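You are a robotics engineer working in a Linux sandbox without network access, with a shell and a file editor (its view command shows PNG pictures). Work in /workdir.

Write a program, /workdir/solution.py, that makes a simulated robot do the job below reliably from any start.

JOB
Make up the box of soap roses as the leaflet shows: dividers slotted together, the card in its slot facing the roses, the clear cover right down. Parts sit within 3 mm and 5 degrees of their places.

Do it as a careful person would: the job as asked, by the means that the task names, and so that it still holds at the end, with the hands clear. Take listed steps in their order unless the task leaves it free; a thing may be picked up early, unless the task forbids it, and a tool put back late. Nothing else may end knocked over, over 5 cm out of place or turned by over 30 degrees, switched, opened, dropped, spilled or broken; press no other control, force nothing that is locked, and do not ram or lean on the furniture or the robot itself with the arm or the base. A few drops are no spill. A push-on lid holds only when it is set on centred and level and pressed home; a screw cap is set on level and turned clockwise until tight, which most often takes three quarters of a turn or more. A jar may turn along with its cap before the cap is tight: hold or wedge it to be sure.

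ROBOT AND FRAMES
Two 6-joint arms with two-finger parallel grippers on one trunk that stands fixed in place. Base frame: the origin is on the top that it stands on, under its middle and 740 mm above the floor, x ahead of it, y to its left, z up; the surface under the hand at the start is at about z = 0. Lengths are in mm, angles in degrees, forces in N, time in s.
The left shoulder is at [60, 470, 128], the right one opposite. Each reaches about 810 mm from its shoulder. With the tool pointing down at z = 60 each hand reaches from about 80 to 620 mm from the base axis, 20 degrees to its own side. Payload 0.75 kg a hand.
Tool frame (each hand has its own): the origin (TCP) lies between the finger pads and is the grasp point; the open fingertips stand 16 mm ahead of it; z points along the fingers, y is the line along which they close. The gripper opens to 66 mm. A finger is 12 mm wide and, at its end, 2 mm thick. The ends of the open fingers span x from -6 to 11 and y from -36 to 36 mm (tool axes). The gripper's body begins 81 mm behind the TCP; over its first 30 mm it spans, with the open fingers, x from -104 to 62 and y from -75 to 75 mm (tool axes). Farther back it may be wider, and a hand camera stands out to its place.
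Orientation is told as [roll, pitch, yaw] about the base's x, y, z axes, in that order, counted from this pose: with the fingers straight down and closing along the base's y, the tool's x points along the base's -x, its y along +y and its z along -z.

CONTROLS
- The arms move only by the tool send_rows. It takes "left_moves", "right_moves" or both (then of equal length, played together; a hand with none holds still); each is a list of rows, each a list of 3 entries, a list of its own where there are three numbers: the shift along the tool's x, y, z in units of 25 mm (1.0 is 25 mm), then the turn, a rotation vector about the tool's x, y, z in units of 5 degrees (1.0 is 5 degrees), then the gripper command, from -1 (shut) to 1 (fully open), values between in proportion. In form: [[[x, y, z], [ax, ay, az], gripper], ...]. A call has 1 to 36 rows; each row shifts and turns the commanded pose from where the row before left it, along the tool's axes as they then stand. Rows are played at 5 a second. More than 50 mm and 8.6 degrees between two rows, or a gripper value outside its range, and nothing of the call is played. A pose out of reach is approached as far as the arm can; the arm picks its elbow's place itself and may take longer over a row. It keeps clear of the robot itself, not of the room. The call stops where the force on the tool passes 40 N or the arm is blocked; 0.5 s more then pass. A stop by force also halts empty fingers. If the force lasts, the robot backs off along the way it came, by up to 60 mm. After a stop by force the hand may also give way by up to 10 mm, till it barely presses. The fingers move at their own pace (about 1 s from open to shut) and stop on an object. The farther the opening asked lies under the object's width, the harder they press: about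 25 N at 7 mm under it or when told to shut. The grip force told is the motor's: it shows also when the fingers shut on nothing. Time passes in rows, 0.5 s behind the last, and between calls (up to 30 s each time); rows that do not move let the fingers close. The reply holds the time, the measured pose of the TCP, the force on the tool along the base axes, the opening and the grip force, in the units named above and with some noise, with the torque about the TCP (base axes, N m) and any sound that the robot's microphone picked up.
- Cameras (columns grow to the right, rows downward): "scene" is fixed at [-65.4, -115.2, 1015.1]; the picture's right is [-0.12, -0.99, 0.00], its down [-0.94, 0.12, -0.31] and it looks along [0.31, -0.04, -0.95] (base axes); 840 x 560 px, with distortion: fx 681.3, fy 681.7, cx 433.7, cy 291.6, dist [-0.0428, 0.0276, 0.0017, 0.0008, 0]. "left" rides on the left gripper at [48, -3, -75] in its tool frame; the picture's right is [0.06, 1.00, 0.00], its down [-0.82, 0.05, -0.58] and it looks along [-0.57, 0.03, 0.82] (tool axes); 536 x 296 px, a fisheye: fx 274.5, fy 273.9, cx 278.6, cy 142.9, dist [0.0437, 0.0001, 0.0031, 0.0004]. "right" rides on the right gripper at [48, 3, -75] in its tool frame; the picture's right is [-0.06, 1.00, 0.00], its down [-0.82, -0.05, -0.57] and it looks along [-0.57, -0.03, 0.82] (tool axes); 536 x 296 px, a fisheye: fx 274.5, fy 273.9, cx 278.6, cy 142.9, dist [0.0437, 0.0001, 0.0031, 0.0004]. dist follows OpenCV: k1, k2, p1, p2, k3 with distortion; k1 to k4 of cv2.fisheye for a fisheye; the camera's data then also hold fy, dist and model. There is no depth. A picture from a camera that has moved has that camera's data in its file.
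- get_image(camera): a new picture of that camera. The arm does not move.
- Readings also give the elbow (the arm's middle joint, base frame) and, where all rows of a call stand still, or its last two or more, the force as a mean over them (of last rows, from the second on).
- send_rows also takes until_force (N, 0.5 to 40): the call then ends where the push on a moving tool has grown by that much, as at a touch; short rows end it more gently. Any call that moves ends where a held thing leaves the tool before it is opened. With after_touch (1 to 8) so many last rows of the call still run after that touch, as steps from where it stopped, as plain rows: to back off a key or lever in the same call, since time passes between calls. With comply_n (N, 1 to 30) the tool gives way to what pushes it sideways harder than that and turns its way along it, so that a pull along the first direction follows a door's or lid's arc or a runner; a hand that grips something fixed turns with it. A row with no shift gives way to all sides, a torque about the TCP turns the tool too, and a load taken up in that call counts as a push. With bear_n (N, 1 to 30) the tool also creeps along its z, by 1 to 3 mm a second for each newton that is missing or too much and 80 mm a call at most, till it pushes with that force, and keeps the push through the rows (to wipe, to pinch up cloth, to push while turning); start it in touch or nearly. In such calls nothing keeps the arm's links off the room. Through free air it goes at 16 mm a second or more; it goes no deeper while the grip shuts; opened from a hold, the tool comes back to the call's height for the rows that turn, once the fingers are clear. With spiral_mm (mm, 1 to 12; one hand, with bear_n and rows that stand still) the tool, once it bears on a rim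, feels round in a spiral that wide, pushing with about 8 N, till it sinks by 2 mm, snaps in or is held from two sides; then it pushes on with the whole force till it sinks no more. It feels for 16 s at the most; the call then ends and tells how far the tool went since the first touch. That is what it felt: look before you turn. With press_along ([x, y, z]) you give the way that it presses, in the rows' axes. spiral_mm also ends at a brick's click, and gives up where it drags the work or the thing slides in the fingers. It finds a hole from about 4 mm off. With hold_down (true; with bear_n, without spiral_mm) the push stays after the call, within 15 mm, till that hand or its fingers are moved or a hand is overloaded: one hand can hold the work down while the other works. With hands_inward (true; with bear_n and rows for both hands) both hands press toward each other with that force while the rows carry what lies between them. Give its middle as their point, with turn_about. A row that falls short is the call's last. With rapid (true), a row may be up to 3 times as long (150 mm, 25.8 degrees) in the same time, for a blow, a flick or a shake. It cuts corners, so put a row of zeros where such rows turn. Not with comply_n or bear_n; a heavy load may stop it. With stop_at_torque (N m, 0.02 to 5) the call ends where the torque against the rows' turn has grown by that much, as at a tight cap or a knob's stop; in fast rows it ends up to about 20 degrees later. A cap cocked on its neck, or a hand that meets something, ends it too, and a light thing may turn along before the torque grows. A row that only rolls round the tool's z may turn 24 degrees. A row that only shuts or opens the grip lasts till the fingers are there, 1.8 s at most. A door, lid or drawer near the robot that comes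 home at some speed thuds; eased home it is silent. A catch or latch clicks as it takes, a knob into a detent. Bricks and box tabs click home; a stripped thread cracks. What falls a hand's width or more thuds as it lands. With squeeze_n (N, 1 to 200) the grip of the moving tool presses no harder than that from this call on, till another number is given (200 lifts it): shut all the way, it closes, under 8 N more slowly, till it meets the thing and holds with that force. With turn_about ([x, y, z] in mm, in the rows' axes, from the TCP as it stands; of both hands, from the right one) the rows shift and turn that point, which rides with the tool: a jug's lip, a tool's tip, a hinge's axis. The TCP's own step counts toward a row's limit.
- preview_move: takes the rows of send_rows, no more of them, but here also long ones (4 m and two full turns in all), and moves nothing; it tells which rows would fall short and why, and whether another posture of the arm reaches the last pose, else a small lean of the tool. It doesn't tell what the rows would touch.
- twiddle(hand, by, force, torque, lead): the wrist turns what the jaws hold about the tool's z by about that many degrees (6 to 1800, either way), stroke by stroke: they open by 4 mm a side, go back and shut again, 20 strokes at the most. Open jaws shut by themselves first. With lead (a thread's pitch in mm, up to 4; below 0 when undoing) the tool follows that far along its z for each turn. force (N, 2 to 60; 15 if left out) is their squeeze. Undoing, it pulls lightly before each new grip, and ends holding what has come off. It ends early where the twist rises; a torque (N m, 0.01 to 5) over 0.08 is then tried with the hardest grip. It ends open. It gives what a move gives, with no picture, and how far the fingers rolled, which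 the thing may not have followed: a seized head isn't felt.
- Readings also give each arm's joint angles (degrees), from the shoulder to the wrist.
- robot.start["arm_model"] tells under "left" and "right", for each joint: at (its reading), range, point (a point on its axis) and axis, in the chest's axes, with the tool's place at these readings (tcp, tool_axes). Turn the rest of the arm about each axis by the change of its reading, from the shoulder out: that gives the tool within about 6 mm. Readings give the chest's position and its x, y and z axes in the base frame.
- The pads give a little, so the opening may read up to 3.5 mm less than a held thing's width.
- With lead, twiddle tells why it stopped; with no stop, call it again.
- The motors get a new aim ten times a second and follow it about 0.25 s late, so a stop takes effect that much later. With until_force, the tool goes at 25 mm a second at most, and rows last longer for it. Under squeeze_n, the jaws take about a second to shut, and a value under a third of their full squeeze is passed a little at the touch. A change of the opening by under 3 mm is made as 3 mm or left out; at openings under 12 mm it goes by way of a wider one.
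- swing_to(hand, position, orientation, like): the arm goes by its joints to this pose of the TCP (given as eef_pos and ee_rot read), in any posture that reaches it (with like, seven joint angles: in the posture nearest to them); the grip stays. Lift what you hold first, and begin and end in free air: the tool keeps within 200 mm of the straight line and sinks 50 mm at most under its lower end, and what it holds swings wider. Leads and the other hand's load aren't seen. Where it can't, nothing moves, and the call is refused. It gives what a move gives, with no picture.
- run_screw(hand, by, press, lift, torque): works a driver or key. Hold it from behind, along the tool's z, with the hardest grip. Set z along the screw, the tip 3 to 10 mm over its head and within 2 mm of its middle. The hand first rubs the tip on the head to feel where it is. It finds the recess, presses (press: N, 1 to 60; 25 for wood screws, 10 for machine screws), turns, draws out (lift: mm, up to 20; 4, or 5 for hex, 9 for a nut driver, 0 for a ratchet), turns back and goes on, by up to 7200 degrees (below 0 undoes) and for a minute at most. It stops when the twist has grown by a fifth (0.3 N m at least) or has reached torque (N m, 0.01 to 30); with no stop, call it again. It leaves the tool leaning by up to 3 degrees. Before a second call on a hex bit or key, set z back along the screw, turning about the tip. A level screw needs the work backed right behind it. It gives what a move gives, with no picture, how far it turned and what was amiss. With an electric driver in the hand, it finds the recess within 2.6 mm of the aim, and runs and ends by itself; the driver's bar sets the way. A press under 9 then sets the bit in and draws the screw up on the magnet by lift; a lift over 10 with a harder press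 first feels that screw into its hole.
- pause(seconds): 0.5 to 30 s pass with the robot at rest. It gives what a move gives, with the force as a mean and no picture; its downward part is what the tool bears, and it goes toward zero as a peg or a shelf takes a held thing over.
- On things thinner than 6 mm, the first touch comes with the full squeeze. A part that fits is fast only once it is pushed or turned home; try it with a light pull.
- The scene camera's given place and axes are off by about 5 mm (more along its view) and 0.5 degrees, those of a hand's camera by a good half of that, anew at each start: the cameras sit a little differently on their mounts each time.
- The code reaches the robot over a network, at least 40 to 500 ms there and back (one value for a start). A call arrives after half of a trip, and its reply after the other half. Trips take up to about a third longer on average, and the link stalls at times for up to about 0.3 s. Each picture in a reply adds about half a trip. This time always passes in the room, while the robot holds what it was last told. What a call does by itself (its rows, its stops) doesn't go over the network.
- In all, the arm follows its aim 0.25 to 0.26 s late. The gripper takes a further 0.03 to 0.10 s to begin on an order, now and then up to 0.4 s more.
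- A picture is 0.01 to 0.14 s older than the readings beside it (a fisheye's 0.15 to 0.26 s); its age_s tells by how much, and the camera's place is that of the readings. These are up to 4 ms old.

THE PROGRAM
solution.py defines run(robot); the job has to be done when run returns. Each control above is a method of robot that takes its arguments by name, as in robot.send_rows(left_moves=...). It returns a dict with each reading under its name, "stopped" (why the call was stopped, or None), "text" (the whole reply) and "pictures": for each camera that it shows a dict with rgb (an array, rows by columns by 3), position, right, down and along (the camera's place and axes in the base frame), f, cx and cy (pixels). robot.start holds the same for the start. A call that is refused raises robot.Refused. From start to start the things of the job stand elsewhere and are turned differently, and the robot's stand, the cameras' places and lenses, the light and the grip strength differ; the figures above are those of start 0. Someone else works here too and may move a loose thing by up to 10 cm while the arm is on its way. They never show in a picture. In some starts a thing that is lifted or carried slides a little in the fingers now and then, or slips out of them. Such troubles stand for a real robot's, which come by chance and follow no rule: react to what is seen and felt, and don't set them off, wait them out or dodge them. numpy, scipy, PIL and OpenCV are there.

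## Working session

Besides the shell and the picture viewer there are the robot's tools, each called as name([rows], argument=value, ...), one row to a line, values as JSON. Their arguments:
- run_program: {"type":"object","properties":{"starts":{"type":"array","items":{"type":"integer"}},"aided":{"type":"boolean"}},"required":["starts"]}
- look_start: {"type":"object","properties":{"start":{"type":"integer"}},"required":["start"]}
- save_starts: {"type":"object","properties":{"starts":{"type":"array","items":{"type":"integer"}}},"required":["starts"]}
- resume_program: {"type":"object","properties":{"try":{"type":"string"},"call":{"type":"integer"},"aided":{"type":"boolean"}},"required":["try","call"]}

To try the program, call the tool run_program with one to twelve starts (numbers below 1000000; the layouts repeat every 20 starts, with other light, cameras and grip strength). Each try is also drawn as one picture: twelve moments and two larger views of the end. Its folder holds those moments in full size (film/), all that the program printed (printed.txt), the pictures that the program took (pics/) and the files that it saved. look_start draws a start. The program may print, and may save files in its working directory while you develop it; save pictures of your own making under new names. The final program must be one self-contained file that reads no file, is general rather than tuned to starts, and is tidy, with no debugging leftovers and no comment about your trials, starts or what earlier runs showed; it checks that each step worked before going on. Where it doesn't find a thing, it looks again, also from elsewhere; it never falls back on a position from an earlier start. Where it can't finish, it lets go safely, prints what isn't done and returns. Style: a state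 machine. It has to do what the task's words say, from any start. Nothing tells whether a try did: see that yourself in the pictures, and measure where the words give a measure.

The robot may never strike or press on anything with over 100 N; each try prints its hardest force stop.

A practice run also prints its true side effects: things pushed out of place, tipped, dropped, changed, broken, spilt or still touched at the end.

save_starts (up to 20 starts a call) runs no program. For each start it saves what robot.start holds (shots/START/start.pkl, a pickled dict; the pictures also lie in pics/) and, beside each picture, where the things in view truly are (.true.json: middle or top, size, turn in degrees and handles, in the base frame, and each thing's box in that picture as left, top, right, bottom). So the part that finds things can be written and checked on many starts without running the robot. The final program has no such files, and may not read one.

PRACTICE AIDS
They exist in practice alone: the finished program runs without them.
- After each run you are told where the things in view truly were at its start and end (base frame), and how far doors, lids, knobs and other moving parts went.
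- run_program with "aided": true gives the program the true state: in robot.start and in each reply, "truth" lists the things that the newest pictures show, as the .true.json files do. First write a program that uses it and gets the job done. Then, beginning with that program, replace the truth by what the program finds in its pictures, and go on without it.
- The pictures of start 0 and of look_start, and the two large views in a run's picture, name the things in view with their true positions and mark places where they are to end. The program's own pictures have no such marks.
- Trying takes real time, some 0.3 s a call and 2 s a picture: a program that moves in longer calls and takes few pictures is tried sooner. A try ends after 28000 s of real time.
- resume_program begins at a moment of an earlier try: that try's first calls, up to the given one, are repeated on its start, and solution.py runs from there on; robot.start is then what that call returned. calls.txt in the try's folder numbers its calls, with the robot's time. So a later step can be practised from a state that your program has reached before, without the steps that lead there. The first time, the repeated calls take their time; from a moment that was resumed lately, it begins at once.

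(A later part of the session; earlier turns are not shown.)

run_program(starts=[0], aided=true)

```text
start 0: the program ran to its end; ended at 113 s after 60 calls; force stops 0; side effects: none; picture: runs/008_start0/film.png
truly, at the start (base frame, mm): gift tray middle [296.0, -169.0, 27.0], turned -91.0 degrees; long divider middle [443.0, -170.0, 23.0], turned -91.0 degrees; short divider middle [400.0, -20.0, 23.0], turned -1.0 degrees; short divider middle [401.0, 30.0, 23.0], turned -1.0 degrees; pink soap rose middle [245.0, -18.0, 30.0], turned -91.0 degrees; purple soap rose middle [246.0, 52.0, 29.0], turned -41.0 degrees; pink soap rose middle [247.0, 122.0, 30.0], turned 9.0 degrees; purple soap rose middle [317.0, 121.0, 29.0], turned 59.0 degrees; pink soap rose middle [452.0, 119.0, 30.0], turned 109.0 degrees; purple soap rose middle [385.0, 120.0, 29.0], turned 159.0 degrees; message card middle [440.0, -385.0, 38.0], turned -91.0 degrees; clear cover middle [304.0, -504.0, 52.0], turned -13.0 degrees; soap rose board middle [338.0, -169.0, 9.0], turned -91.0 degrees; soap rose leaflet middle [598.0, -96.0, 133.0], turned -91.0 degrees; kraft stock box middle [688.0, 204.0, 23.0], turned -88.0 degrees
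truly, at the end (base frame, mm): gift tray middle [299.0, -165.0, 27.0], turned -91.0 degrees; long divider middle [297.0, -164.0, 33.0], turned -91.0 degrees; short divider middle [400.0, -20.0, 23.0], turned -1.0 degrees; short divider middle [401.0, 30.0, 23.0], turned -1.0 degrees; pink soap rose middle [245.0, -18.0, 30.0], turned -91.0 degrees; purple soap rose middle [246.0, 52.0, 29.0], turned -41.0 degrees; pink soap rose middle [247.0, 122.0, 30.0], turned 9.0 degrees; purple soap rose middle [317.0, 121.0, 29.0], turned 59.0 degrees; pink soap rose middle [452.0, 119.0, 30.0], turned 109.0 degrees; purple soap rose middle [385.0, 120.0, 29.0], turned 159.0 degrees; message card middle [440.0, -385.0, 38.0], turned -91.0 degrees; clear cover middle [305.0, -505.0, 52.0], turned -13.0 degrees; soap rose board middle [339.0, -169.0, 9.0], turned -91.0 degrees; soap rose leaflet middle [598.0, -96.0, 133.0], turned -91.0 degrees
```

```bash
cd /workdir; cat $(ls -d runs/* | tail -1)/debug.txt
```

```text
[3] tray search 1.25 [ 309. -166.    9.    0.    0.   90.]
[7] tray 747/807 480/798 [ 280.74 -163.66    9.      0.     -0.    -89.6 ]
[7] [('gift tray', [296.0, -169.0, 27.0], -91.0, 0)]
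[11] confirm True {'tray': 341/352}
[11] confirm True {'tray': 187/202}
[11] 0.98 [ 428.74 -163.85    9.      0.      0.     89.52] [('long divi', [443.0, -170.0, 23.0], -91.0, 0)]
[13] confirm True {'long divider': 66/87, 'tray': 114/120}
[13] [ 429.2  -164.54    9.     -2.34   -2.31   90.95] [4.24 3.92 0.2  0.46 0.1  0.75]
[15] confirm True {'long divider': 119/153, 'tray': 71/80}
[15] [ 430.17 -163.32    9.02   -2.9    -2.82   90.56] [4.14 3.85 0.2  0.33 0.1  0.7 ]
[18] confirm True {'tray': 282/289}
[20] confirm True {'tray': 346/349}
[23] confirm True {'long divider': 54/87, 'tray': 13/24}
[23] [ 437.48 -169.21    8.99   -2.89   -2.76   89.11] [3.2  2.94 0.19 0.27 0.1  0.43]
[29] settle 4 [ 0.4   2.29  1.16  0.25 -0.35  0.17]
[30] at grip [-0.21  1.39  3.06  0.2  -0.4   0.18]
[32] shut 1.0 25.0 [-1.12  1.12  1.27  0.32 -0.01  0.28]
[33] in hand [-1.19 -1.13 -1.26 -3.6   0.39 -0.26]
[35] [('long divi', [444.0, -171.0, 42.0], -90.0, 1)] [ 436.65 -170.     42.47]
[37] confirm True {'tray': 91/102, 'long divider': 49/61}
[37] [('long divi', [1.0, -1.0, 69.0], 0.0, 0)] [  1.16  -1.28  70.01   0.27  -0.54 179.82]
[39] confirm True {'tray': 167/175, 'long divider': 98/113}
[39] truth [('long divi', [1.0, -2.0, 68.0], 0.0, 0)] est [  1.27  -1.53  69.38   0.93   0.61 179.84] grip [ 0.07  0.35 -0.62  0.94 -0.31 -0.11] tray [ 290.   -166.53  -91.45]
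[42] settle 2 [-0.12  0.55 -0.56 -0.12 -0.06  0.06]
[43] confirm True {'tray': 129/149, 'long divider': 88/113}
[43] truth [('long divi', [-0.9, -3.0, 61.0], 0.0, 5)] est [  -0.72   -2.53   61.76    6.27    0.07 -179.82] grip [ 0.05  0.4  -0.53  1.05 -0.29 -0.11] tray [ 290.07 -166.55  -91.44]
[45] (-2.3, 27, 4) [-0.65  0.31  0.49 -0.03  0.04 -0.19] [-0.3, 1.9, 3.4]
[46] confirm True {'tray': 131/141, 'long divider': 76/82}
[46] truth [('long divi', [0.1, -4.0, 47.0], 0.0, 4)] est [  0.84  -3.58  48.03  -6.24   0.01 179.7 ] grip [ 0.28  0.39 -0.57  1.02 -0.26 -0.12] tray [ 290.34 -165.33  -91.46]
[47] (1.2, 27, 4) [ 0.85 -1.84 -0.2  -0.12  0.02 -0.09] [-4.7, -8.1, -0.8]
[48] confirm True {'tray': 137/146, 'long divider': 75/79}
[48] truth [('long divi', [-1.0, -2.0, 47.0], 0.0, 5)] est [  -0.99   -2.68   47.45    6.81    0.71 -179.66] grip [ 0.5   0.36 -0.54  0.6   0.03 -0.13] tray [ 291.18 -164.72  -91.79]
[49] (2, 22, 1.5) [ 0.75 -0.68 -0.09 -0.02  0.22 -0.04] [4.8, 9.3, -1.5]
[50] confirm True {'tray': 135/146, 'long divider': 76/78}
[50] truth [('long divi', [0.1, -3.0, 38.0], 0.0, 2)] est [ -0.33  -2.9   38.3   -2.37   0.26 179.95] grip [ 0.63  0.35 -0.61  0.55  0.03 -0.13] tray [ 292.03 -162.58  -91.8 ]
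[51] (1, 10.5, 0) [ 0.58 -0.51  0.62 -0.11  0.19  0.05] [-1.4, -1.2, 6.7]
[52] confirm True {'tray': 138/145, 'long divider': 60/62}
[52] truth [('long divi', [0.1, -3.0, 24.0], 0.0, 0)] est [   0.16   -3.09   25.04   -0.03   -0.9  -179.96] grip [ 0.59  0.36 -0.64  0.91 -0.11 -0.13] tray [ 292.82 -161.55  -91.79]
[53] (1, 8, 0) [ 0.73 -1.35  2.7   0.01  0.26 -0.18] [-3.9, -5.6, 9.7]
[54] confirm True {'tray': 136/145, 'long divider': 60/62}
[54] truth [('long divi', [-1.0, -2.0, 24.0], 0.0, 0)] est [  0.24  -2.75  24.56  -0.12   0.86 179.7 ] grip [ 0.56  0.36 -0.71  1.19 -0.05 -0.13] tray [ 293.39 -161.19  -91.68]
[56] confirm True {'tray': 133/141, 'long divider': 0/4}
[56] truth [('long divi', [-1.0, -2.0, 24.0], 0.0, 0)] est [ -0.08  -2.37  21.16  -0.43   0.86 179.57] grip [ 0.56  0.36 -0.71  1.22 -0.06 -0.12] tray [ 293.48 -161.16  -91.68]
[60] confirm True {'tray': 308/324, 'long divider': 101/124}
[60] [('long divi', [-1.0, -2.0, 24.0], 0.0, 0)] [ 0.06 -0.13  0.21 -1.2  -0.21  0.1 ]
[60] [ 0.89 -0.67 -0.18 -1.49 -0.85  0.18  0.    0.07  0.01  0.24  0.01  0.   -2.49 -2.46  0.35  0.19  0.43 -0.22 -4.54  2.65  1.36  0.32  0.66  0.  ]
[60] [-2.02 -0.95 -0.16  3.77  2.73 -0.97  0.    0.25  0.22  0.01  0.01  0.   -3.    1.77 -0.17  0.05  0.08  0.37 -1.34  1.55  0.89  0.24  0.52 -0.  ]
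```

```bash
cd /workdir && ls -la . src dev && wc -l src/*.py && cat src/a_geometry.py src/b_models.py
```

```text
.:
total 84
drwxr-xr-x  8 agent agent  4096 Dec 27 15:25 .
drwxr-xr-x 22 root  root   4096 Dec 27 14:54 ..
drwxr-xr-x  2 agent agent  4096 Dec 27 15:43 dev
drwxr-xr-x  2 agent agent  4096 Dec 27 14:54 pics
drwxr-xr-x 14 agent agent  4096 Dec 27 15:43 runs
drwxr-xr-x 22 agent agent  4096 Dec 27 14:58 shots
-rw-r--r--  1 agent agent 51623 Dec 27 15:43 solution.py
drwxr-xr-x  2 agent agent  4096 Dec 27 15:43 src
drwxr-xr-x  3 agent agent  4096 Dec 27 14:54 start0

dev:
total 17348
drwxr-xr-x 2 agent agent    4096 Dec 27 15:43 .
drwxr-xr-x 8 agent agent    4096 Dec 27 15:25 ..
-rw-r--r-- 1 agent agent 2659912 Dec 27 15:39 a.png
-rw-r--r-- 1 agent agent 2108153 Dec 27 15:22 b.png
-rw-r--r-- 1 agent agent    3909 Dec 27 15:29 ba.py
-rw-r--r-- 1 agent agent     747 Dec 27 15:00 base.py
-rw-r--r-- 1 agent agent     303 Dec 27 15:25 build.py
-rw-r--r-- 1 agent agent    1910 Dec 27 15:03 cam.py
-rw-r--r-- 1 agent agent   46676 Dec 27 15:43 core.py
-rw-r--r-- 1 agent agent    1101 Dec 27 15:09 edge.py
-rw-r--r-- 1 agent agent    3186 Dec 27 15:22 fit_finger.py
-rw-r--r-- 1 agent agent    5190 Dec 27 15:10 fit_tray.py
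-rw-r--r-- 1 agent agent    2211 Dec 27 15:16 head.py
-rw-r--r-- 1 agent agent    1069 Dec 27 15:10 kin.py
-rw-r--r-- 1 agent agent    1188 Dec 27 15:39 load.py
-rw-r--r-- 1 agent agent 2586612 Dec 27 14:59 m0.png
-rw-r--r-- 1 agent agent 2314182 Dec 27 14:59 m1.png
-rw-r--r-- 1 agent agent 2690157 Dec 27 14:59 m2.png
-rw-r--r-- 1 agent agent 2754676 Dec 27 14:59 m3.png
-rw-r--r-- 1 agent agent 2477907 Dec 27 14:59 m4.png
-rw-r--r-- 1 agent agent     558 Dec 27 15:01 mont.py
-rw-r--r-- 1 agent agent     616 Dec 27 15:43 pics.py
-rw-r--r-- 1 agent agent    2006 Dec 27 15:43 rec.py
-rw-r--r-- 1 agent agent    1653 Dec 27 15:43 replay.py
-rw-r--r-- 1 agent agent    1431 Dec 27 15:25 t1.py
-rw-r--r-- 1 agent agent    1381 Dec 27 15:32 t2.py
-rw-r--r-- 1 agent agent    1852 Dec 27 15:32 t3.py
-rw-r--r-- 1 agent agent    1602 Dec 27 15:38 t4.py
-rw-r--r-- 1 agent agent    1654 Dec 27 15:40 t5.py
-rw-r--r-- 1 agent agent     979 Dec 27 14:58 tab.py
-rw-r--r-- 1 agent agent    5373 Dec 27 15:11 tray_fit.pkl
-rw-r--r-- 1 agent agent    1077 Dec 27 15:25 viz.py
-rw-r--r-- 1 agent agent    2937 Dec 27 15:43 x_long.py
-rw-r--r-- 1 agent agent     826 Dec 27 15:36 x_survey.py

src:
total 68
drwxr-xr-x 2 agent agent  4096 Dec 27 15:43 .
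drwxr-xr-x 8 agent agent  4096 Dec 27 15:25 ..
-rw-r--r-- 1 agent agent  5658 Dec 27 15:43 a_geometry.py
-rw-r--r-- 1 agent agent  5902 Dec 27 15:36 b_models.py
-rw-r--r-- 1 agent agent  6149 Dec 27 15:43 c_vision.py
-rw-r--r-- 1 agent agent 12179 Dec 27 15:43 d_world.py
-rw-r--r-- 1 agent agent  5164 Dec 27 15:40 e_search.py
-rw-r--r-- 1 agent agent  5114 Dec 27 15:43 f_arm.py
-rw-r--r-- 1 agent agent  6510 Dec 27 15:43 g_bench.py
  173 src/a_geometry.py
  127 src/b_models.py
  115 src/c_vision.py
  254 src/d_world.py
  105 src/e_search.py
  112 src/f_arm.py
  132 src/g_bench.py
 1018 total
"""Makes up the box of soap roses: dividers, card, roses and cover, in the leaflet's order.

The arms' readings are off by degrees, so every hand-camera picture is fitted to edge models of
the fingers and the parts. One Kalman filter holds the arms' errors and the parts' poses.
Lengths are in mm and angles in degrees; a pose is a 4 x 4 matrix.
"""
import copy
import itertools

import cv2
import numpy as np
from scipy.ndimage import map_coordinates

HANDS = ("left", "right")
OTHER = {"left": "right", "right": "left"}


class Trouble(Exception):
    """A step did not work out as planned."""


# ---------------------------------------------------------------- poses

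def pose(shift=(0, 0, 0), turn=(0, 0, 0)):
    T = np.eye(4)
    T[:3, :3] = cv2.Rodrigues(np.radians(np.array(turn, float)))[0]
    T[:3, 3] = shift
    return T


def pose6(v):
    return pose(v[:3], v[3:6])


def turn(x=0.0, y=0.0, z=0.0):
    return pose(turn=(0, 0, z)) @ pose(turn=(0, y, 0)) @ pose(turn=(x, 0, 0))


def inverse(T):
    U = np.eye(4)
    U[:3, :3] = T[:3, :3].T
    U[:3, 3] = -T[:3, :3].T @ T[:3, 3]
    return U


def apply(T, points):
    return np.asarray(points, float) @ T[:3, :3].T + T[:3, 3]


def rotation_vector(R):
    v = np.array([R[2, 1] - R[1, 2], R[0, 2] - R[2, 0], R[1, 0] - R[0, 1]]) / 2
    sine, cosine = np.linalg.norm(v), (R[0, 0] + R[1, 1] + R[2, 2] - 1) / 2
    if cosine < -0.99:
        return np.degrees(cv2.Rodrigues(np.ascontiguousarray(R[:3, :3]))[0].ravel())
    return np.degrees(v * np.arctan2(sine, cosine) / max(sine, 1e-12))


def twist(T):
    return np.r_[T[:3, 3], rotation_vector(T)]


def difference(A, B):
    """The shift and the turn, along the base axes, that take pose B to pose A."""
    return np.r_[A[:3, 3] - B[:3, 3], rotation_vector(A[:3, :3] @ B[:3, :3].T)]


def between(A, B, share):
    d = difference(B, A) * share
    T = pose(turn=d[3:]) @ A
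    T[:3, 3] = A[:3, 3] + d[:3]
    return T


def raised(T, height):
    return pose((0, 0, height)) @ T


def heading(T):
    return np.degrees(np.arctan2(T[1, 0], T[0, 0]))


def wrap(angle, period=360.0):
    return (angle + period / 2) % period - period / 2


def unit(v):
    return v / np.maximum(np.linalg.norm(v, axis=-1, keepdims=True), 1e-12)


def norm(v):
    return np.linalg.norm(v, axis=-1)


DOWN = np.diag([-1.0, 1.0, -1.0, 1.0])


def tool_pose(position, yaw=0.0, lean=0.0):
    """The tool pointing down, its camera looking towards yaw, leant so that it points ahead."""
    return pose(position) @ turn(y=-lean, z=yaw) @ DOWN


def read_pose(reply, hand):
    return pose(reply[hand + "_eef_pos"]) @ turn(*reply[hand + "_ee_rot"]) @ DOWN


class Chain:
    """An arm's six joints as the robot describes them."""
    JOINTS = [0, 1, 3, 4, 5, 6]

    def __init__(self, start, hand):
        model = start["arm_model"][hand]
        chest = np.eye(4)
        chest[:3, :3] = np.transpose(start["chest axes"])
        chest[:3, 3] = start["chest position"]
        self.zero = np.array(model["at"])[self.JOINTS]
        self.limits = np.array(model["range"])[self.JOINTS]
        self.points = apply(chest, np.array(model["point"])[self.JOINTS])
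        self.axes = unit(np.array(model["axis"])[self.JOINTS] @ chest[:3, :3].T)
        u, _, v = np.linalg.svd(chest[:3, :3] @ np.transpose(model["tool_axes"]))
        self.tool = pose(apply(chest, model["tcp"]))
        self.tool[:3, :3] = u @ v
        self.shoulder = self.points[1]
        lens = start["pictures"][hand]
        camera = pose(lens["position"])
        u, _, v = np.linalg.svd(np.transpose([lens["right"], lens["down"], lens["along"]]))
        camera[:3, :3] = u @ v
        self.mount = inverse(read_pose(start, hand)) @ camera

    def frames(self, q):
        """The tool's pose, and each joint's axis and a point on it."""
        T, axes, points = np.eye(4), np.empty((6, 3)), np.empty((6, 3))
        for j, angle in enumerate(q - self.zero):
            axes[j] = T[:3, :3] @ self.axes[j]
            points[j] = T[:3, :3] @ self.points[j] + T[:3, 3]
            step = pose(turn=self.axes[j] * angle)
            step[:3, 3] = self.points[j] - step[:3, :3] @ self.points[j]
            T = T @ step
        return T @ self.tool, axes, points

    def forward(self, q):
        return self.frames(q)[0]

    def jacobian(self, q):
        T, axes, points = self.frames(q)
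        return T, np.r_[np.radians(np.cross(axes, T[:3, 3] - points)).T, axes.T]

    def solve(self, T, q):
        """The joint angles near q that give the pose T, or None."""
        q = np.array(q, float)
        for _ in range(25):
            now, J = self.jacobian(q)
            error = difference(T, now)
            if np.abs(error).max() < 2e-3:
                return q
            step = np.linalg.solve(J.T @ J + 1e-4 * np.eye(6), J.T @ error)
            q += step * min(1.0, 20 / np.abs(step).max())
        return None

    def reach(self, T):
        """The joint angles that give the pose T with the elbow up, or None."""
        q = self.zero.copy()
        for j, vector in ((0, lambda U: U[:3, 3] - self.shoulder), (5, lambda U: U[:3, 0])):
            now, axes, _ = self.frames(q)
            a, b = (np.cross(axes[j], vector(U)) for U in (now, T))
            q[j] += np.degrees(np.arctan2(np.cross(a, b) @ axes[j], a @ b))
        q = self.solve(T, q)
        return None if q is None else wrap(q)

    def leverage(self, q):
        """The hand's lever about each joint, in units of the forearm's length."""
        T, axes, points = self.frames(q)
        arms = apply(T, (0, 0, -90)) - points
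        return (arms[:, 0] * axes[:, 1] - arms[:, 1] * axes[:, 0]) / 300


# ---------------------------------------------------------------- what the things look like

class Shape:
    """Boxes that make up a thing, and sample points on the edges that may show as its outline."""

    def __init__(self, colour):
        self.colour = colour
        self.boxes, self.tinted = np.empty((0, 6)), np.empty(0, bool)
        self.points, self.tangents = np.empty((0, 3)), np.empty((0, 3))

    def box(self, a, b, tinted=True):
        self.boxes = np.vstack([self.boxes, np.r_[np.minimum(a, b), np.maximum(a, b)]])
        self.tinted = np.r_[self.tinted, tinted]

    def edge(self, a, b, step=4.0):
        a, b = np.array(a, float), np.array(b, float)
        count = max(1, round(norm(b - a) / step))
        shares = (np.arange(count) + 0.5) / count
        self.points = np.vstack([self.points, a + shares[:, None] * (b - a)])
        self.tangents = np.vstack([self.tangents, np.tile(unit(b - a), (count, 1))])

    def ring(self, x, front, back, z, step=4.0):
        corners = [(-x, front, z), (x, front, z), (x, back, z), (-x, back, z)]
        for a, b in zip(corners, corners[1:] + corners[:1]):
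            self.edge(a, b, step)


BOARD_TOP = 9.0

# The tray's axes: x along its length, y towards the card's pocket, z up from its foot.
TRAY = dict(inner=94.0, front=-66.0, back=60.0, floor=10.5, rim_x=95.7, rim_y=67.8, top=36.0,
            belly=1.3, shoulder=32.0, ledge=10.0, pitch=63.0, middle=-3.0, rib=4.0)


def tray_shape(g=TRAY):
    s = Shape("black")
    inner, floor, top = g["inner"], g["floor"], g["top"]
    s.box((-inner, g["front"], 1), (inner, g["back"], floor), tinted=False)
    s.box((-102, -74, 0), (102, 74, g["ledge"]))
    for belly, height in ((0, top), (g["belly"], g["shoulder"])):
        x, y = g["rim_x"] + belly, g["rim_y"] + belly
        s.ring(x, -y, y, height)
        for side, face in ((-1, g["front"]), (1, g["back"])):
            s.box((-x, face, 0), (x, side * y, height))
            s.box((side * inner, -y, 0), (side * x, y, height))
    for corner in itertools.product((-x, x), (-y, y)):
        s.edge((*corner, g["ledge"] + 2), (*corner, g["shoulder"] - 1))
    for height in (floor, top):
        s.ring(inner, g["front"], g["back"], height)
    for height in (0, g["ledge"]):
        s.ring(102, -74, 74, height, 6.0)
    guides = [((side * inner, g["middle"], 0), (-side, 0, 0)) for side in (-1, 1)]
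    guides += [((side * g["pitch"] / 2, y, 0), (0, way, 0))
               for side in (-1, 1) for y, way in ((g["front"], 1), (g["back"], -1))]
    for foot, inward in guides:
        out, across = np.array(inward) * g["rib"], np.cross(inward, (0, 0, 1))
        low, high = np.array([0, 0, floor]), np.array([0, 0, top - 8])
        for side in (-1, 1):
            a, b = foot + across * side * 1.5, foot + across * side * 4.8
            s.box(a + low, b + out + high + (0, 0, 3))
            s.edge(a + out + low, b + out + low)
            for p in (a, b):
                s.edge(p + low + out * 0.3, p + out + low, 2.0)
                s.edge(p + out + low, p + out + high, 3.0)
    return s


def plate_shape(colour, length, thickness, height, notches=()):
    """An upright plate along x, with its foot at z = 0; notches are (x, z0, z1)."""
    s = Shape(colour)
    s.length, s.thickness, s.height = length, thickness, height
    x, y = length / 2, thickness / 2
    cuts = [-x] + [n[0] + side * 1.4 for n in notches for side in (-1, 1)] + [x]
    for i, (x0, x1) in enumerate(zip(cuts, cuts[1:])):
        if i % 2:
            _, z0, z1 = notches[i // 2]
            s.box((x0, -y, 0 if z0 else z1), (x1, y, z0 if z0 else height))
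            for xe, ye in itertools.product((x0, x1), (-y, y)):
                s.edge((xe, ye, z0 + 3), (xe, ye, z1 - 4), 3.0)
            continue
        s.box((x0, -y, 0), (x1, y, height))
        for ye, z in itertools.product((-y, y), (0, height)):
            s.edge((x0 + 3, ye, z), (x1 - 3, ye, z), 3.0)
    for xe in (-x, x):
        for ye in (-y, y):
            s.edge((xe, ye, 2), (xe, ye, height - 1), 2.0)
        for z in (0, height):
            s.edge((xe, -0.3, z), (xe, 0.3, z), 0.2)
    return s


SHAPES = {
    "tray": tray_shape(),
    "long divider": plate_shape("gold", 187, 2, 28, [(x * TRAY["pitch"] / 2, 14, 28) for x in (-1, 1)]),
    "first short divider": plate_shape("gold", 125, 2, 28, [(0, 0, 14)]),
    "second short divider": plate_shape("gold", 125, 2, 28, [(0, 0, 14)]),
    "card": plate_shape("white", 72, 1, 58),
}

FINGER_TIP = np.array([2.6, 0.0, 16.0])
FULL_OPENING = 66.0


def finger_edges(opening):
    """Points on the fingers' straight outline edges, their tangents, and the way into the finger."""
    lines = (((5.6, 0.1, 16), (-0.4, 0.1, 16), 5, (0, 1, 0)),
             ((-4.3, 0.63, 10.7), (-25.2, 6.4, -47.3), 24, (0, 1, 0)),
             ((8.2, 2.85, 13.2), (15.2, 17.6, -21.3), 16, (-1, 0, 0)))
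    points, tangents, inward = [], [], []
    for side, (a, b, count, into) in itertools.product((-1, 1), lines):
        mirror = np.array([1, side, 1])
        points.append((np.linspace(a, b, count) + (0, opening / 2, 0)) * mirror)
        tangents.append(np.tile(unit(np.subtract(b, a)) * mirror, (count, 1)))
        inward.append(np.tile(into * mirror, (count, 1)))
    return np.vstack(points), np.vstack(tangents), np.vstack(inward)


# Convex pieces of one finger, with y counted from its inner face.
FINGER_PIECES = (
    [(7.7, 0, 16), (-2.5, 0, 16), (7.7, 1.7, 16), (-2.5, 1.7, 16), (17, 21.6, -30.6), (17, 4.5, -30.6),
     (-19.3, 4.7, -30.6), (-19.3, 21.6, -30.6)],
    [(-19.3, 4.7, -30.6), (-30, 7.7, -60), (-30, 30, -60), (5, 7.7, -62), (5, 30, -62), (10, 21, -30.6)],
    [(23.6, 6, -43), (23.6, 19.5, -43), (25, 23, -50), (24, 24.5, -57), (24, 7, -57), (17, 21.6, -31),
     (12, 26, -60), (12, 7, -60)],
    [(22, 7, -58), (22, 23, -58), (22, 27, -74), (22, 8, -74), (0, 27, -70), (0, 8, -70)])
```

```bash
cd /workdir && cat src/c_vision.py src/d_world.py
```

```text
# ---------------------------------------------------------------- pictures

def ramp(value, zero, one):
    return np.clip((value - zero) / (one - zero), 0, 1).astype(np.float32)


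class Picture:
    """A hand camera's picture with its fisheye model and the arm's readings at that time."""

    def __init__(self, data, hand, joints, opening):
        self.hand, self.joints, self.opening = hand, np.array(joints), opening
        self.rgb = np.asarray(data["rgb"], np.float32)
        self.size = np.array(self.rgb.shape[1::-1])
        self.focal = np.array([data["f"], data["fy"]])
        self.centre = np.array([data["cx"], data["cy"]])
        self.dist = np.asarray(data["dist"], float)
        self.camera = None
        self.free = None
        red, green, blue = np.moveaxis(self.rgb, 2, 0)
        self.level = np.percentile(red[:len(red) // 3], 70)
        logs = np.log(cv2.GaussianBlur(self.rgb, (0, 0), 0.7) + 8)
        warm, yellow = logs[..., 0] - logs[..., 1], logs[..., 1] - logs[..., 2]
        bright = logs[..., 0] - np.log(self.level + 8)
        woody = (np.abs(warm - 0.3) < 0.15) & (np.abs(yellow - 0.42) < 0.22) & (bright > -0.7)
        wood = np.median(yellow[woody]) if woody.sum() > 2000 else 0.42
        self.channels = {"dark": -red, "black": 0.6 * blue - red, "white": (green + 2 * blue) / 3,
                         "gold": green - np.exp(wood) * blue, "red": red - 1.25 * green}
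        self.masks = {
            "gold": ramp(yellow - wood, 0.17, 0.3) * ramp(warm - 0.6 * yellow, 0.05, -0.05),
            "pink": ramp(warm, 0.16, 0.26) * ramp(warm, 1.1, 0.95) * ramp(yellow, 0.1, 0.0)
            * ramp(warm + yellow, 0.02, 0.12),
            "purple": ramp(yellow, -0.3, -0.45) * ramp(warm + yellow, 0.02, -0.1),
            "red": ramp(warm, 0.65, 0.9) * ramp(warm + yellow, 0.5, 0.7),
            "white": ramp(warm + yellow, 0.45, 0.33) * ramp(bright, -0.75, -0.55)}

    def stretch(self, angle):
        return 1 + angle ** 2 * np.polyval(self.dist[::-1], angle ** 2)

    def project(self, points):
        radius = norm(points[..., :2]) + 1e-9
        angle = np.arctan2(radius, points[..., 2])
        scale = np.minimum(angle, 1.6) * self.stretch(np.minimum(angle, 1.6)) / radius
        return points[..., :2] * scale[..., None] * self.focal + self.centre

    def rays(self, pixels):
        flat = (np.asarray(pixels, float) - self.centre) / self.focal
        radius = norm(flat) + 1e-9
        angle = radius
        for _ in range(5):
            angle = radius / self.stretch(angle)
        return np.concatenate([flat * (np.sin(angle) / radius)[..., None], np.cos(angle)[..., None]], -1)

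    def inside(self, pixels, margin=3):
        return ((pixels >= margin) & (pixels <= self.size - 1 - margin)).all(-1)

    def clear(self, pixels):
        """Which pixels lie in the picture and off the hand's own fingers."""
        column, row = np.moveaxis(np.clip(np.rint(pixels), 0, self.size - 1).astype(int), -1, 0)
        return self.inside(pixels) & self.free[row, column]

    def mask_fingers(self, mount, margin):
        mask = np.zeros(self.rgb.shape[:2], np.uint8)
        for side, piece in itertools.product((-1, 1), FINGER_PIECES):
            corners = (np.array(piece) + (0, self.opening / 2, 0)) * (1, side, 1)
            filled = np.linspace(corners[:, None], corners[None], 5).reshape(-1, 3)
            pixels = np.rint(self.project(apply(inverse(mount), filled))).astype(np.int32)
            cv2.fillConvexPoly(mask, cv2.convexHull(pixels), 1)
        disc = cv2.getStructuringElement(cv2.MORPH_ELLIPSE, (2 * margin + 1,) * 2)
        self.free = cv2.dilate(mask, disc) == 0

    def pixels(self, points):
        """Where points of the base frame show."""
        return self.project(apply(inverse(self.camera), points))

    def on_plane(self, pixels, z):
        rays = self.rays(pixels) @ self.camera[:3, :3].T
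        return self.camera[:3, 3] + rays * ((z - self.camera[2, 3]) / np.minimum(rays[..., 2:], -1e-3))

    def sample(self, points, image=None):
        """The image's values at points of the base frame, and which of these are in sight."""
        pixels = self.pixels(points)
        image = self.rgb if image is None else image
        grid = pixels.astype(np.float32).reshape(-1, pixels.shape[-2], 2)
        values = cv2.remap(image, grid, None, cv2.INTER_LINEAR, borderMode=cv2.BORDER_REPLICATE)
        return values.reshape(pixels.shape[:-1] + image.shape[2:]), self.clear(pixels)

    def find_edges(self, colour, pixels, normals, reach):
        """Along each normal, which points out of the thing: the offset and the size of the best step."""
        span = np.ceil(np.max(reach)) + 2
        steps = np.arange(-span, span + 0.1, 0.5)
        line = pixels[:, None] + normals[:, None] * steps[:, None]
        along = normals[:, None, ::-1] * (1, -1)
        spots = np.stack([line - along, line, line + along])
        profile = map_coordinates(self.channels[colour], [spots[..., 1], spots[..., 0]],
                                  order=1, mode="nearest").mean(0)
        drop, steps = profile[:, :-4] - profile[:, 4:], steps[2:-2]
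        before, here, after = drop[:, :-2], drop[:, 1:-1], drop[:, 2:]
        share = steps[1:-1] / np.reshape(reach, (-1, 1))
        peaks = (here >= before) & (here >= after) & (np.abs(share) <= 1)
        merit = np.where(peaks, here * np.exp(-0.4 * share ** 2), 0)
        at = np.arange(len(pixels)), merit.argmax(1)
        bend = np.minimum(before[at] - 2 * here[at] + after[at], -1e-6)
        offset = steps[1:-1][at[1]] + 0.25 * np.clip((before[at] - after[at]) / bend, -1, 1)
        return offset, np.where(merit[at] > 0, here[at], 0) / self.level


def hit_boxes(origin, rays, boxes):
    """For each ray, the distance to the first box that it meets, and that box's index."""
    with np.errstate(divide="ignore", invalid="ignore"):
        a, b = (boxes[:, :3] - origin) / rays[:, None], (boxes[:, 3:] - origin) / rays[:, None]
    enter, leave = np.minimum(a, b).max(2), np.maximum(a, b).min(2)
    enter[(enter > leave) | (enter < 0)] = np.inf
    return enter.min(1), enter.argmin(1)


# ---------------------------------------------------------------- the filter

ARM_SIGMA = np.r_[3, 1.5, 2, 4, 4, 3,                  # joint offsets
                  0, 0.4, 0.4, 0.4, 0.4, 0,            # sag of each joint
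                  2.2, 1.8, 3.5, 0.25, 0.25, 0.25,     # camera mount
                  4, 4, 2, 0.6, 0.6, 0]                # foot of the arm
ARM_DRIFT = 0.008
JOINT_NOISE = np.array([0.04, 0.04, 0.04, 0.06, 0.06, 0.06])
STANDING = np.array([1, 1, 0.003, 0.002, 0.002, 0.6])
LEAST_STEP = {"dark": 0.13, "black": 0.06, "gold": 0.08, "white": 0.08, "red": 0.08}


class Fit:
    """How well a thing's outline matched a picture."""

    def __init__(self, expected=0, matched=0):
        self.expected, self.matched = expected, matched
        self.share = matched / max(expected, 1)
        self.merit = matched / (expected + 20)

    def __repr__(self):
        return f"{self.matched}/{self.expected}"


class World:
    """Joint offsets, sag and camera mount of both arms, and the poses of the parts, in one filter."""

    def __init__(self, chains):
        self.chains = chains
        sizes = [(hand, len(ARM_SIGMA)) for hand in HANDS] + [(name, 6) for name in SHAPES]
        sizes += [(hand + " play", 6) for hand in HANDS]
        ends = np.cumsum([size for _, size in sizes])
        self.slots = {name: np.arange(end - size, end) for (name, size), end in zip(sizes, ends)}
        self.x, self.P = np.zeros(ends[-1]), np.zeros((ends[-1], ends[-1]))
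        for hand in HANDS:
            self.reset(hand, ARM_SIGMA)
        self.joints = {hand: chains[hand].zero for hand in HANDS}
        self.anchors, self.holders = {}, {}
        self.balls = []

    def clone(self):
        twin = copy.copy(self)
        for name in ("x", "P", "joints", "anchors", "holders"):
            setattr(twin, name, copy.copy(getattr(self, name)))
        return twin

    def adopt(self, twin):
        vars(self).update(vars(twin))

    def reset(self, name, sigma):
        i = self.slots[name]
        self.x[i], self.P[i, :], self.P[:, i] = 0, 0, 0
        self.P[i, i] = np.square(sigma)

    def loosen(self, name, sigma):
        i = self.slots[name][:len(sigma)]
        self.P[i, i] += np.square(sigma)

    def sigma(self, name):
        return np.sqrt(np.abs(np.diag(self.P)[self.slots[name]]))

    def moved(self, hand, joints):
        travel = np.abs(joints - self.joints[hand])
        if not travel.any():
            return
        self.loosen(hand, ARM_DRIFT * np.sqrt(travel + travel.mean()))
        self.reset(hand + " play", JOINT_NOISE)
        self.joints[hand] = joints

    def put(self, name, T, sigma, holder=None):
        """Sets a part's pose in the frame of what it rides with."""
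        self.anchors[name], self.holders[name] = T, holder
        self.reset(name, sigma)

    def forget(self, name):
        self.anchors.pop(name, None)
        self.holders.pop(name, None)

    def joint_error(self, hand, q, x=None):
        x = self.x if x is None else x
        arm = x[self.slots[hand]]
        return arm[:6] + arm[6:12] * self.chains[hand].leverage(q) + x[self.slots[hand + " play"]]

    def foot(self, hand, x=None):
        x = self.x if x is None else x
        shoulder = pose(self.chains[hand].shoulder)
        return shoulder @ pose6(x[self.slots[hand][18:]]) @ inverse(shoulder)

    def tool(self, hand, x=None, q=None):
        q = self.joints[hand] if q is None else q
        return self.foot(hand, x) @ self.chains[hand].forward(q + self.joint_error(hand, q, x))

    def readings_for(self, hand, T, near=None):
        """The joint readings at which the tool truly has the pose T, or None."""
        chain, T = self.chains[hand], inverse(self.foot(hand)) @ T
        q = chain.reach(T) if near is None else chain.solve(T, near)
        return None if q is None else q - self.joint_error(hand, q - self.x[self.slots[hand][:6]])

    def mount(self, hand, x=None):
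        x = self.x if x is None else x
        return self.chains[hand].mount @ pose6(x[self.slots[hand][12:18]])

    def grip(self, name, x=None):
        x = self.x if x is None else x
        return self.anchors[name] @ pose6(x[self.slots[name]])

    def frame(self, holder, x=None):
        """The pose of what a part rides with: a hand, the tray, or the table (None)."""
        return np.eye(4) if not holder else self.tool(holder, x) if holder in HANDS else self.grip(holder, x)

    def pose(self, name):
        return self.frame(self.holders[name]) @ self.grip(name)

    def in_camera(self, hand, names, x):
        """The poses of the named parts (None: the hand's own tool) in that hand's camera frame."""
        frames = {h: self.frame(h, x) for h in {hand} | {self.holders[name] for name in names if name}}
        camera = inverse(frames[hand] @ self.mount(hand, x))
        return {name: camera @ frames[self.holders[name]] @ self.grip(name, x) if name
                else camera @ frames[hand] for name in names}

    def register(self, picture):
        hand = picture.hand
        picture.camera = self.tool(hand, q=picture.joints) @ self.mount(hand)
        picture.mask_fingers(self.mount(hand), 3 if self.sigma(hand)[12:15].max() < 1 else 12)

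    def cast(self, hand, poses, rays):
        """Distance and colour name of the first known thing along rays in the camera frame."""
        depth, colours = np.full(len(rays), np.inf), np.full(len(rays), "", "U5")
        solids = [(T, SHAPES[name]) for name, T in poses.items() if name]
        camera = inverse(self.tool(hand) @ self.mount(hand))
        solids.append((camera @ self.tool(OTHER[hand]), HAND_SHAPE))
        for T, shape in solids:
            distance, index = hit_boxes(inverse(T)[:3, 3], rays @ T[:3, :3], shape.boxes)
            nearer = distance < depth
            depth[nearer] = distance[nearer]
            colours[nearer] = np.where(shape.tinted[index[nearer]], shape.colour, "")
        for holder, centre, radius in self.balls:
            centre = apply(camera @ self.frame(holder), centre)
            along = rays @ centre
            inside = radius ** 2 - centre @ centre + along ** 2
            distance = np.where((inside > 0) & (along > 0), along - np.sqrt(np.abs(inside)), np.inf)
            colours[distance < depth] = "other"
            depth = np.minimum(depth, distance)
        return depth, colours

    def outline(self, picture, name, poses):
        """The sample points that should show as the thing's outline, with their outward normals."""
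        T = poses[name]
        if name:
            points, tangents = SHAPES[name].points, SHAPES[name].tangents
        else:
            points, tangents, inward = finger_edges(picture.opening)
        seen = apply(T, points)
        pixels = picture.project(seen)
        along = picture.project(apply(T, points + 0.1 * tangents)) - pixels
        normals = unit(along)[:, ::-1] * (1, -1)
        if not name:
            into = picture.project(apply(T, points + 0.1 * inward)) - pixels
            keep = picture.inside(pixels)
            return points[keep], (normals * -np.sign((into * normals).sum(1))[:, None])[keep]
        keep = picture.clear(pixels) & (norm(along) * norm(seen) > 4)
        points, seen, pixels, normals = points[keep], seen[keep], pixels[keep], normals[keep]
        probes = pixels + normals * np.array([0, -0.4, 0.4, -1.6, 1.6])[:, None, None]
        depth, colours = self.cast(picture.hand, poses, picture.rays(probes.reshape(-1, 2)))
        depth, colours = depth.reshape(5, -1), colours.reshape(5, -1)
        own = colours == SHAPES[name].colour
        keep = (depth[0] > norm(seen) - 1) & (own[1] != own[2]) & (own[1] == own[3]) & (own[2] == own[4])
        keep &= (colours != "other").all(0)
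        return points[keep], (normals * np.where(own[1], 1, -1)[:, None])[keep]

    def fit(self, picture, names, reach=12, guess=None):
        """Refines the filter by the named parts' outlines (None: the fingers) and rates the match."""
        hand, now = picture.hand, self.joints[picture.hand]
        self.moved(hand, picture.joints)
        prior, x = self.P, self.x.copy()
        if guess is not None:
            x[self.slots[names[0]]] = twist(inverse(self.anchors[names[0]]) @ guess)
        known = [None] + list(self.anchors)
        poses = self.in_camera(hand, known, x)
        blocks = {hand} | {self.holders[n] for n in names if n and self.holders[n]}
        blocks |= {b + " play" for b in blocks if b in HANDS} | {n for n in names if n}
        slopes = {name: np.zeros((6, len(x))) for name in names}
        for i in np.concatenate([self.slots[b] for b in blocks]):
            nudged = self.in_camera(hand, names, x + 0.01 * (np.arange(len(x)) == i))
            for name in names:
                slopes[name][:, i] = twist(inverse(poses[name]) @ nudged[name]) / 0.01
        self.register(picture)
        for limit in (reach, reach * 0.7, reach * 0.45, reach * 0.3, 2.5, 2.5):
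            matches = {name: self.match(picture, name, poses, slopes[name], limit) for name in names}
            for _ in range(3):
                H, g, fits = np.zeros_like(prior), np.zeros(len(x)), {}
                for name, (points, normals, targets, scale, expected) in matches.items():
                    misses = ((targets - picture.project(apply(poses[name], points))) * normals).sum(1)
                    J = edge_slopes(picture, poses[name], points, normals) @ slopes[name]
                    weights = 1 / (1 + (misses / scale) ** 2) ** 2 / scale ** 2 / max(1, len(points) / 100)
                    H += J.T @ (J * weights[:, None])
                    g += J.T @ (weights * (misses + J @ (x - self.x)))
                    fits[name] = Fit(expected, int((np.abs(misses) < 1).sum()))
                P = np.linalg.solve(np.eye(len(x)) + prior @ H, prior)
                x = self.x + P @ g
                poses = self.in_camera(hand, known, x)
        self.x, self.P = x, (P + P.T) / 2
        self.register(picture)
        self.moved(hand, now)
        return fits

    def choose(self, pictures, name, candidates, sigma):
        """Adopts the candidate pose whose outline suits the pictures best; returns its fits."""
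        trials = []
        for T in candidates:
            twin = self.clone()
            twin.put(name, T, sigma)
            fits = [twin.fit(picture, [name], 16)[name] for picture in pictures]
            trials.append((Fit(sum(f.expected for f in fits), sum(f.matched for f in fits)), twin))
        trials.sort(key=lambda trial: -trial[0].merit)
        self.adopt(trials[0][1])
        return [fit for fit, _ in trials]

    def match(self, picture, name, poses, slopes, limit):
        points, normals = self.outline(picture, name, poses)
        pixels = picture.project(apply(poses[name], points))
        if not len(points):
            return points, normals, pixels, np.ones(0), 0
        J = edge_slopes(picture, poses[name], points, normals) @ slopes
        reach = np.clip(np.minimum(3 * np.sqrt(((J @ self.P) * J).sum(1)), limit), 2.5, None)
        colour = SHAPES[name].colour if name else "dark"
        offsets, steps = picture.find_edges(colour, pixels, normals, reach)
        found = steps > LEAST_STEP[colour]
        targets = pixels + normals * offsets[:, None]
        scale = np.maximum(0.7, (reach - 1.5) * 0.7)
        return points[found], normals[found], targets[found], scale[found], len(points)


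def edge_slopes(picture, T, points, normals):
    """How far each outline point moves along its normal for a small twist of the thing."""
    pixels = picture.project(apply(T, points))
    moves = np.stack([picture.project(apply(T, points + 0.01 * axis)) - pixels for axis in np.eye(3)], 2)
    shift = np.einsum("nk,nkj->nj", normals, moves) / 0.01
    return np.c_[shift, np.radians(np.cross(points, shift))]


def hand_shape():
    """Boxes round a nearly shut hand, as it hides things from the other hand's camera."""
    s = Shape("other")
    s.box((-7, -8, 4), (11, 8, 18))
    s.box((-13, -15, -12), (15, 15, 4))
    s.box((-30, -30, -81), (28, 30, -12))
    s.box((-104, -75, -200), (62, 75, -75))
    return s


HAND_SHAPE = hand_shape()
```

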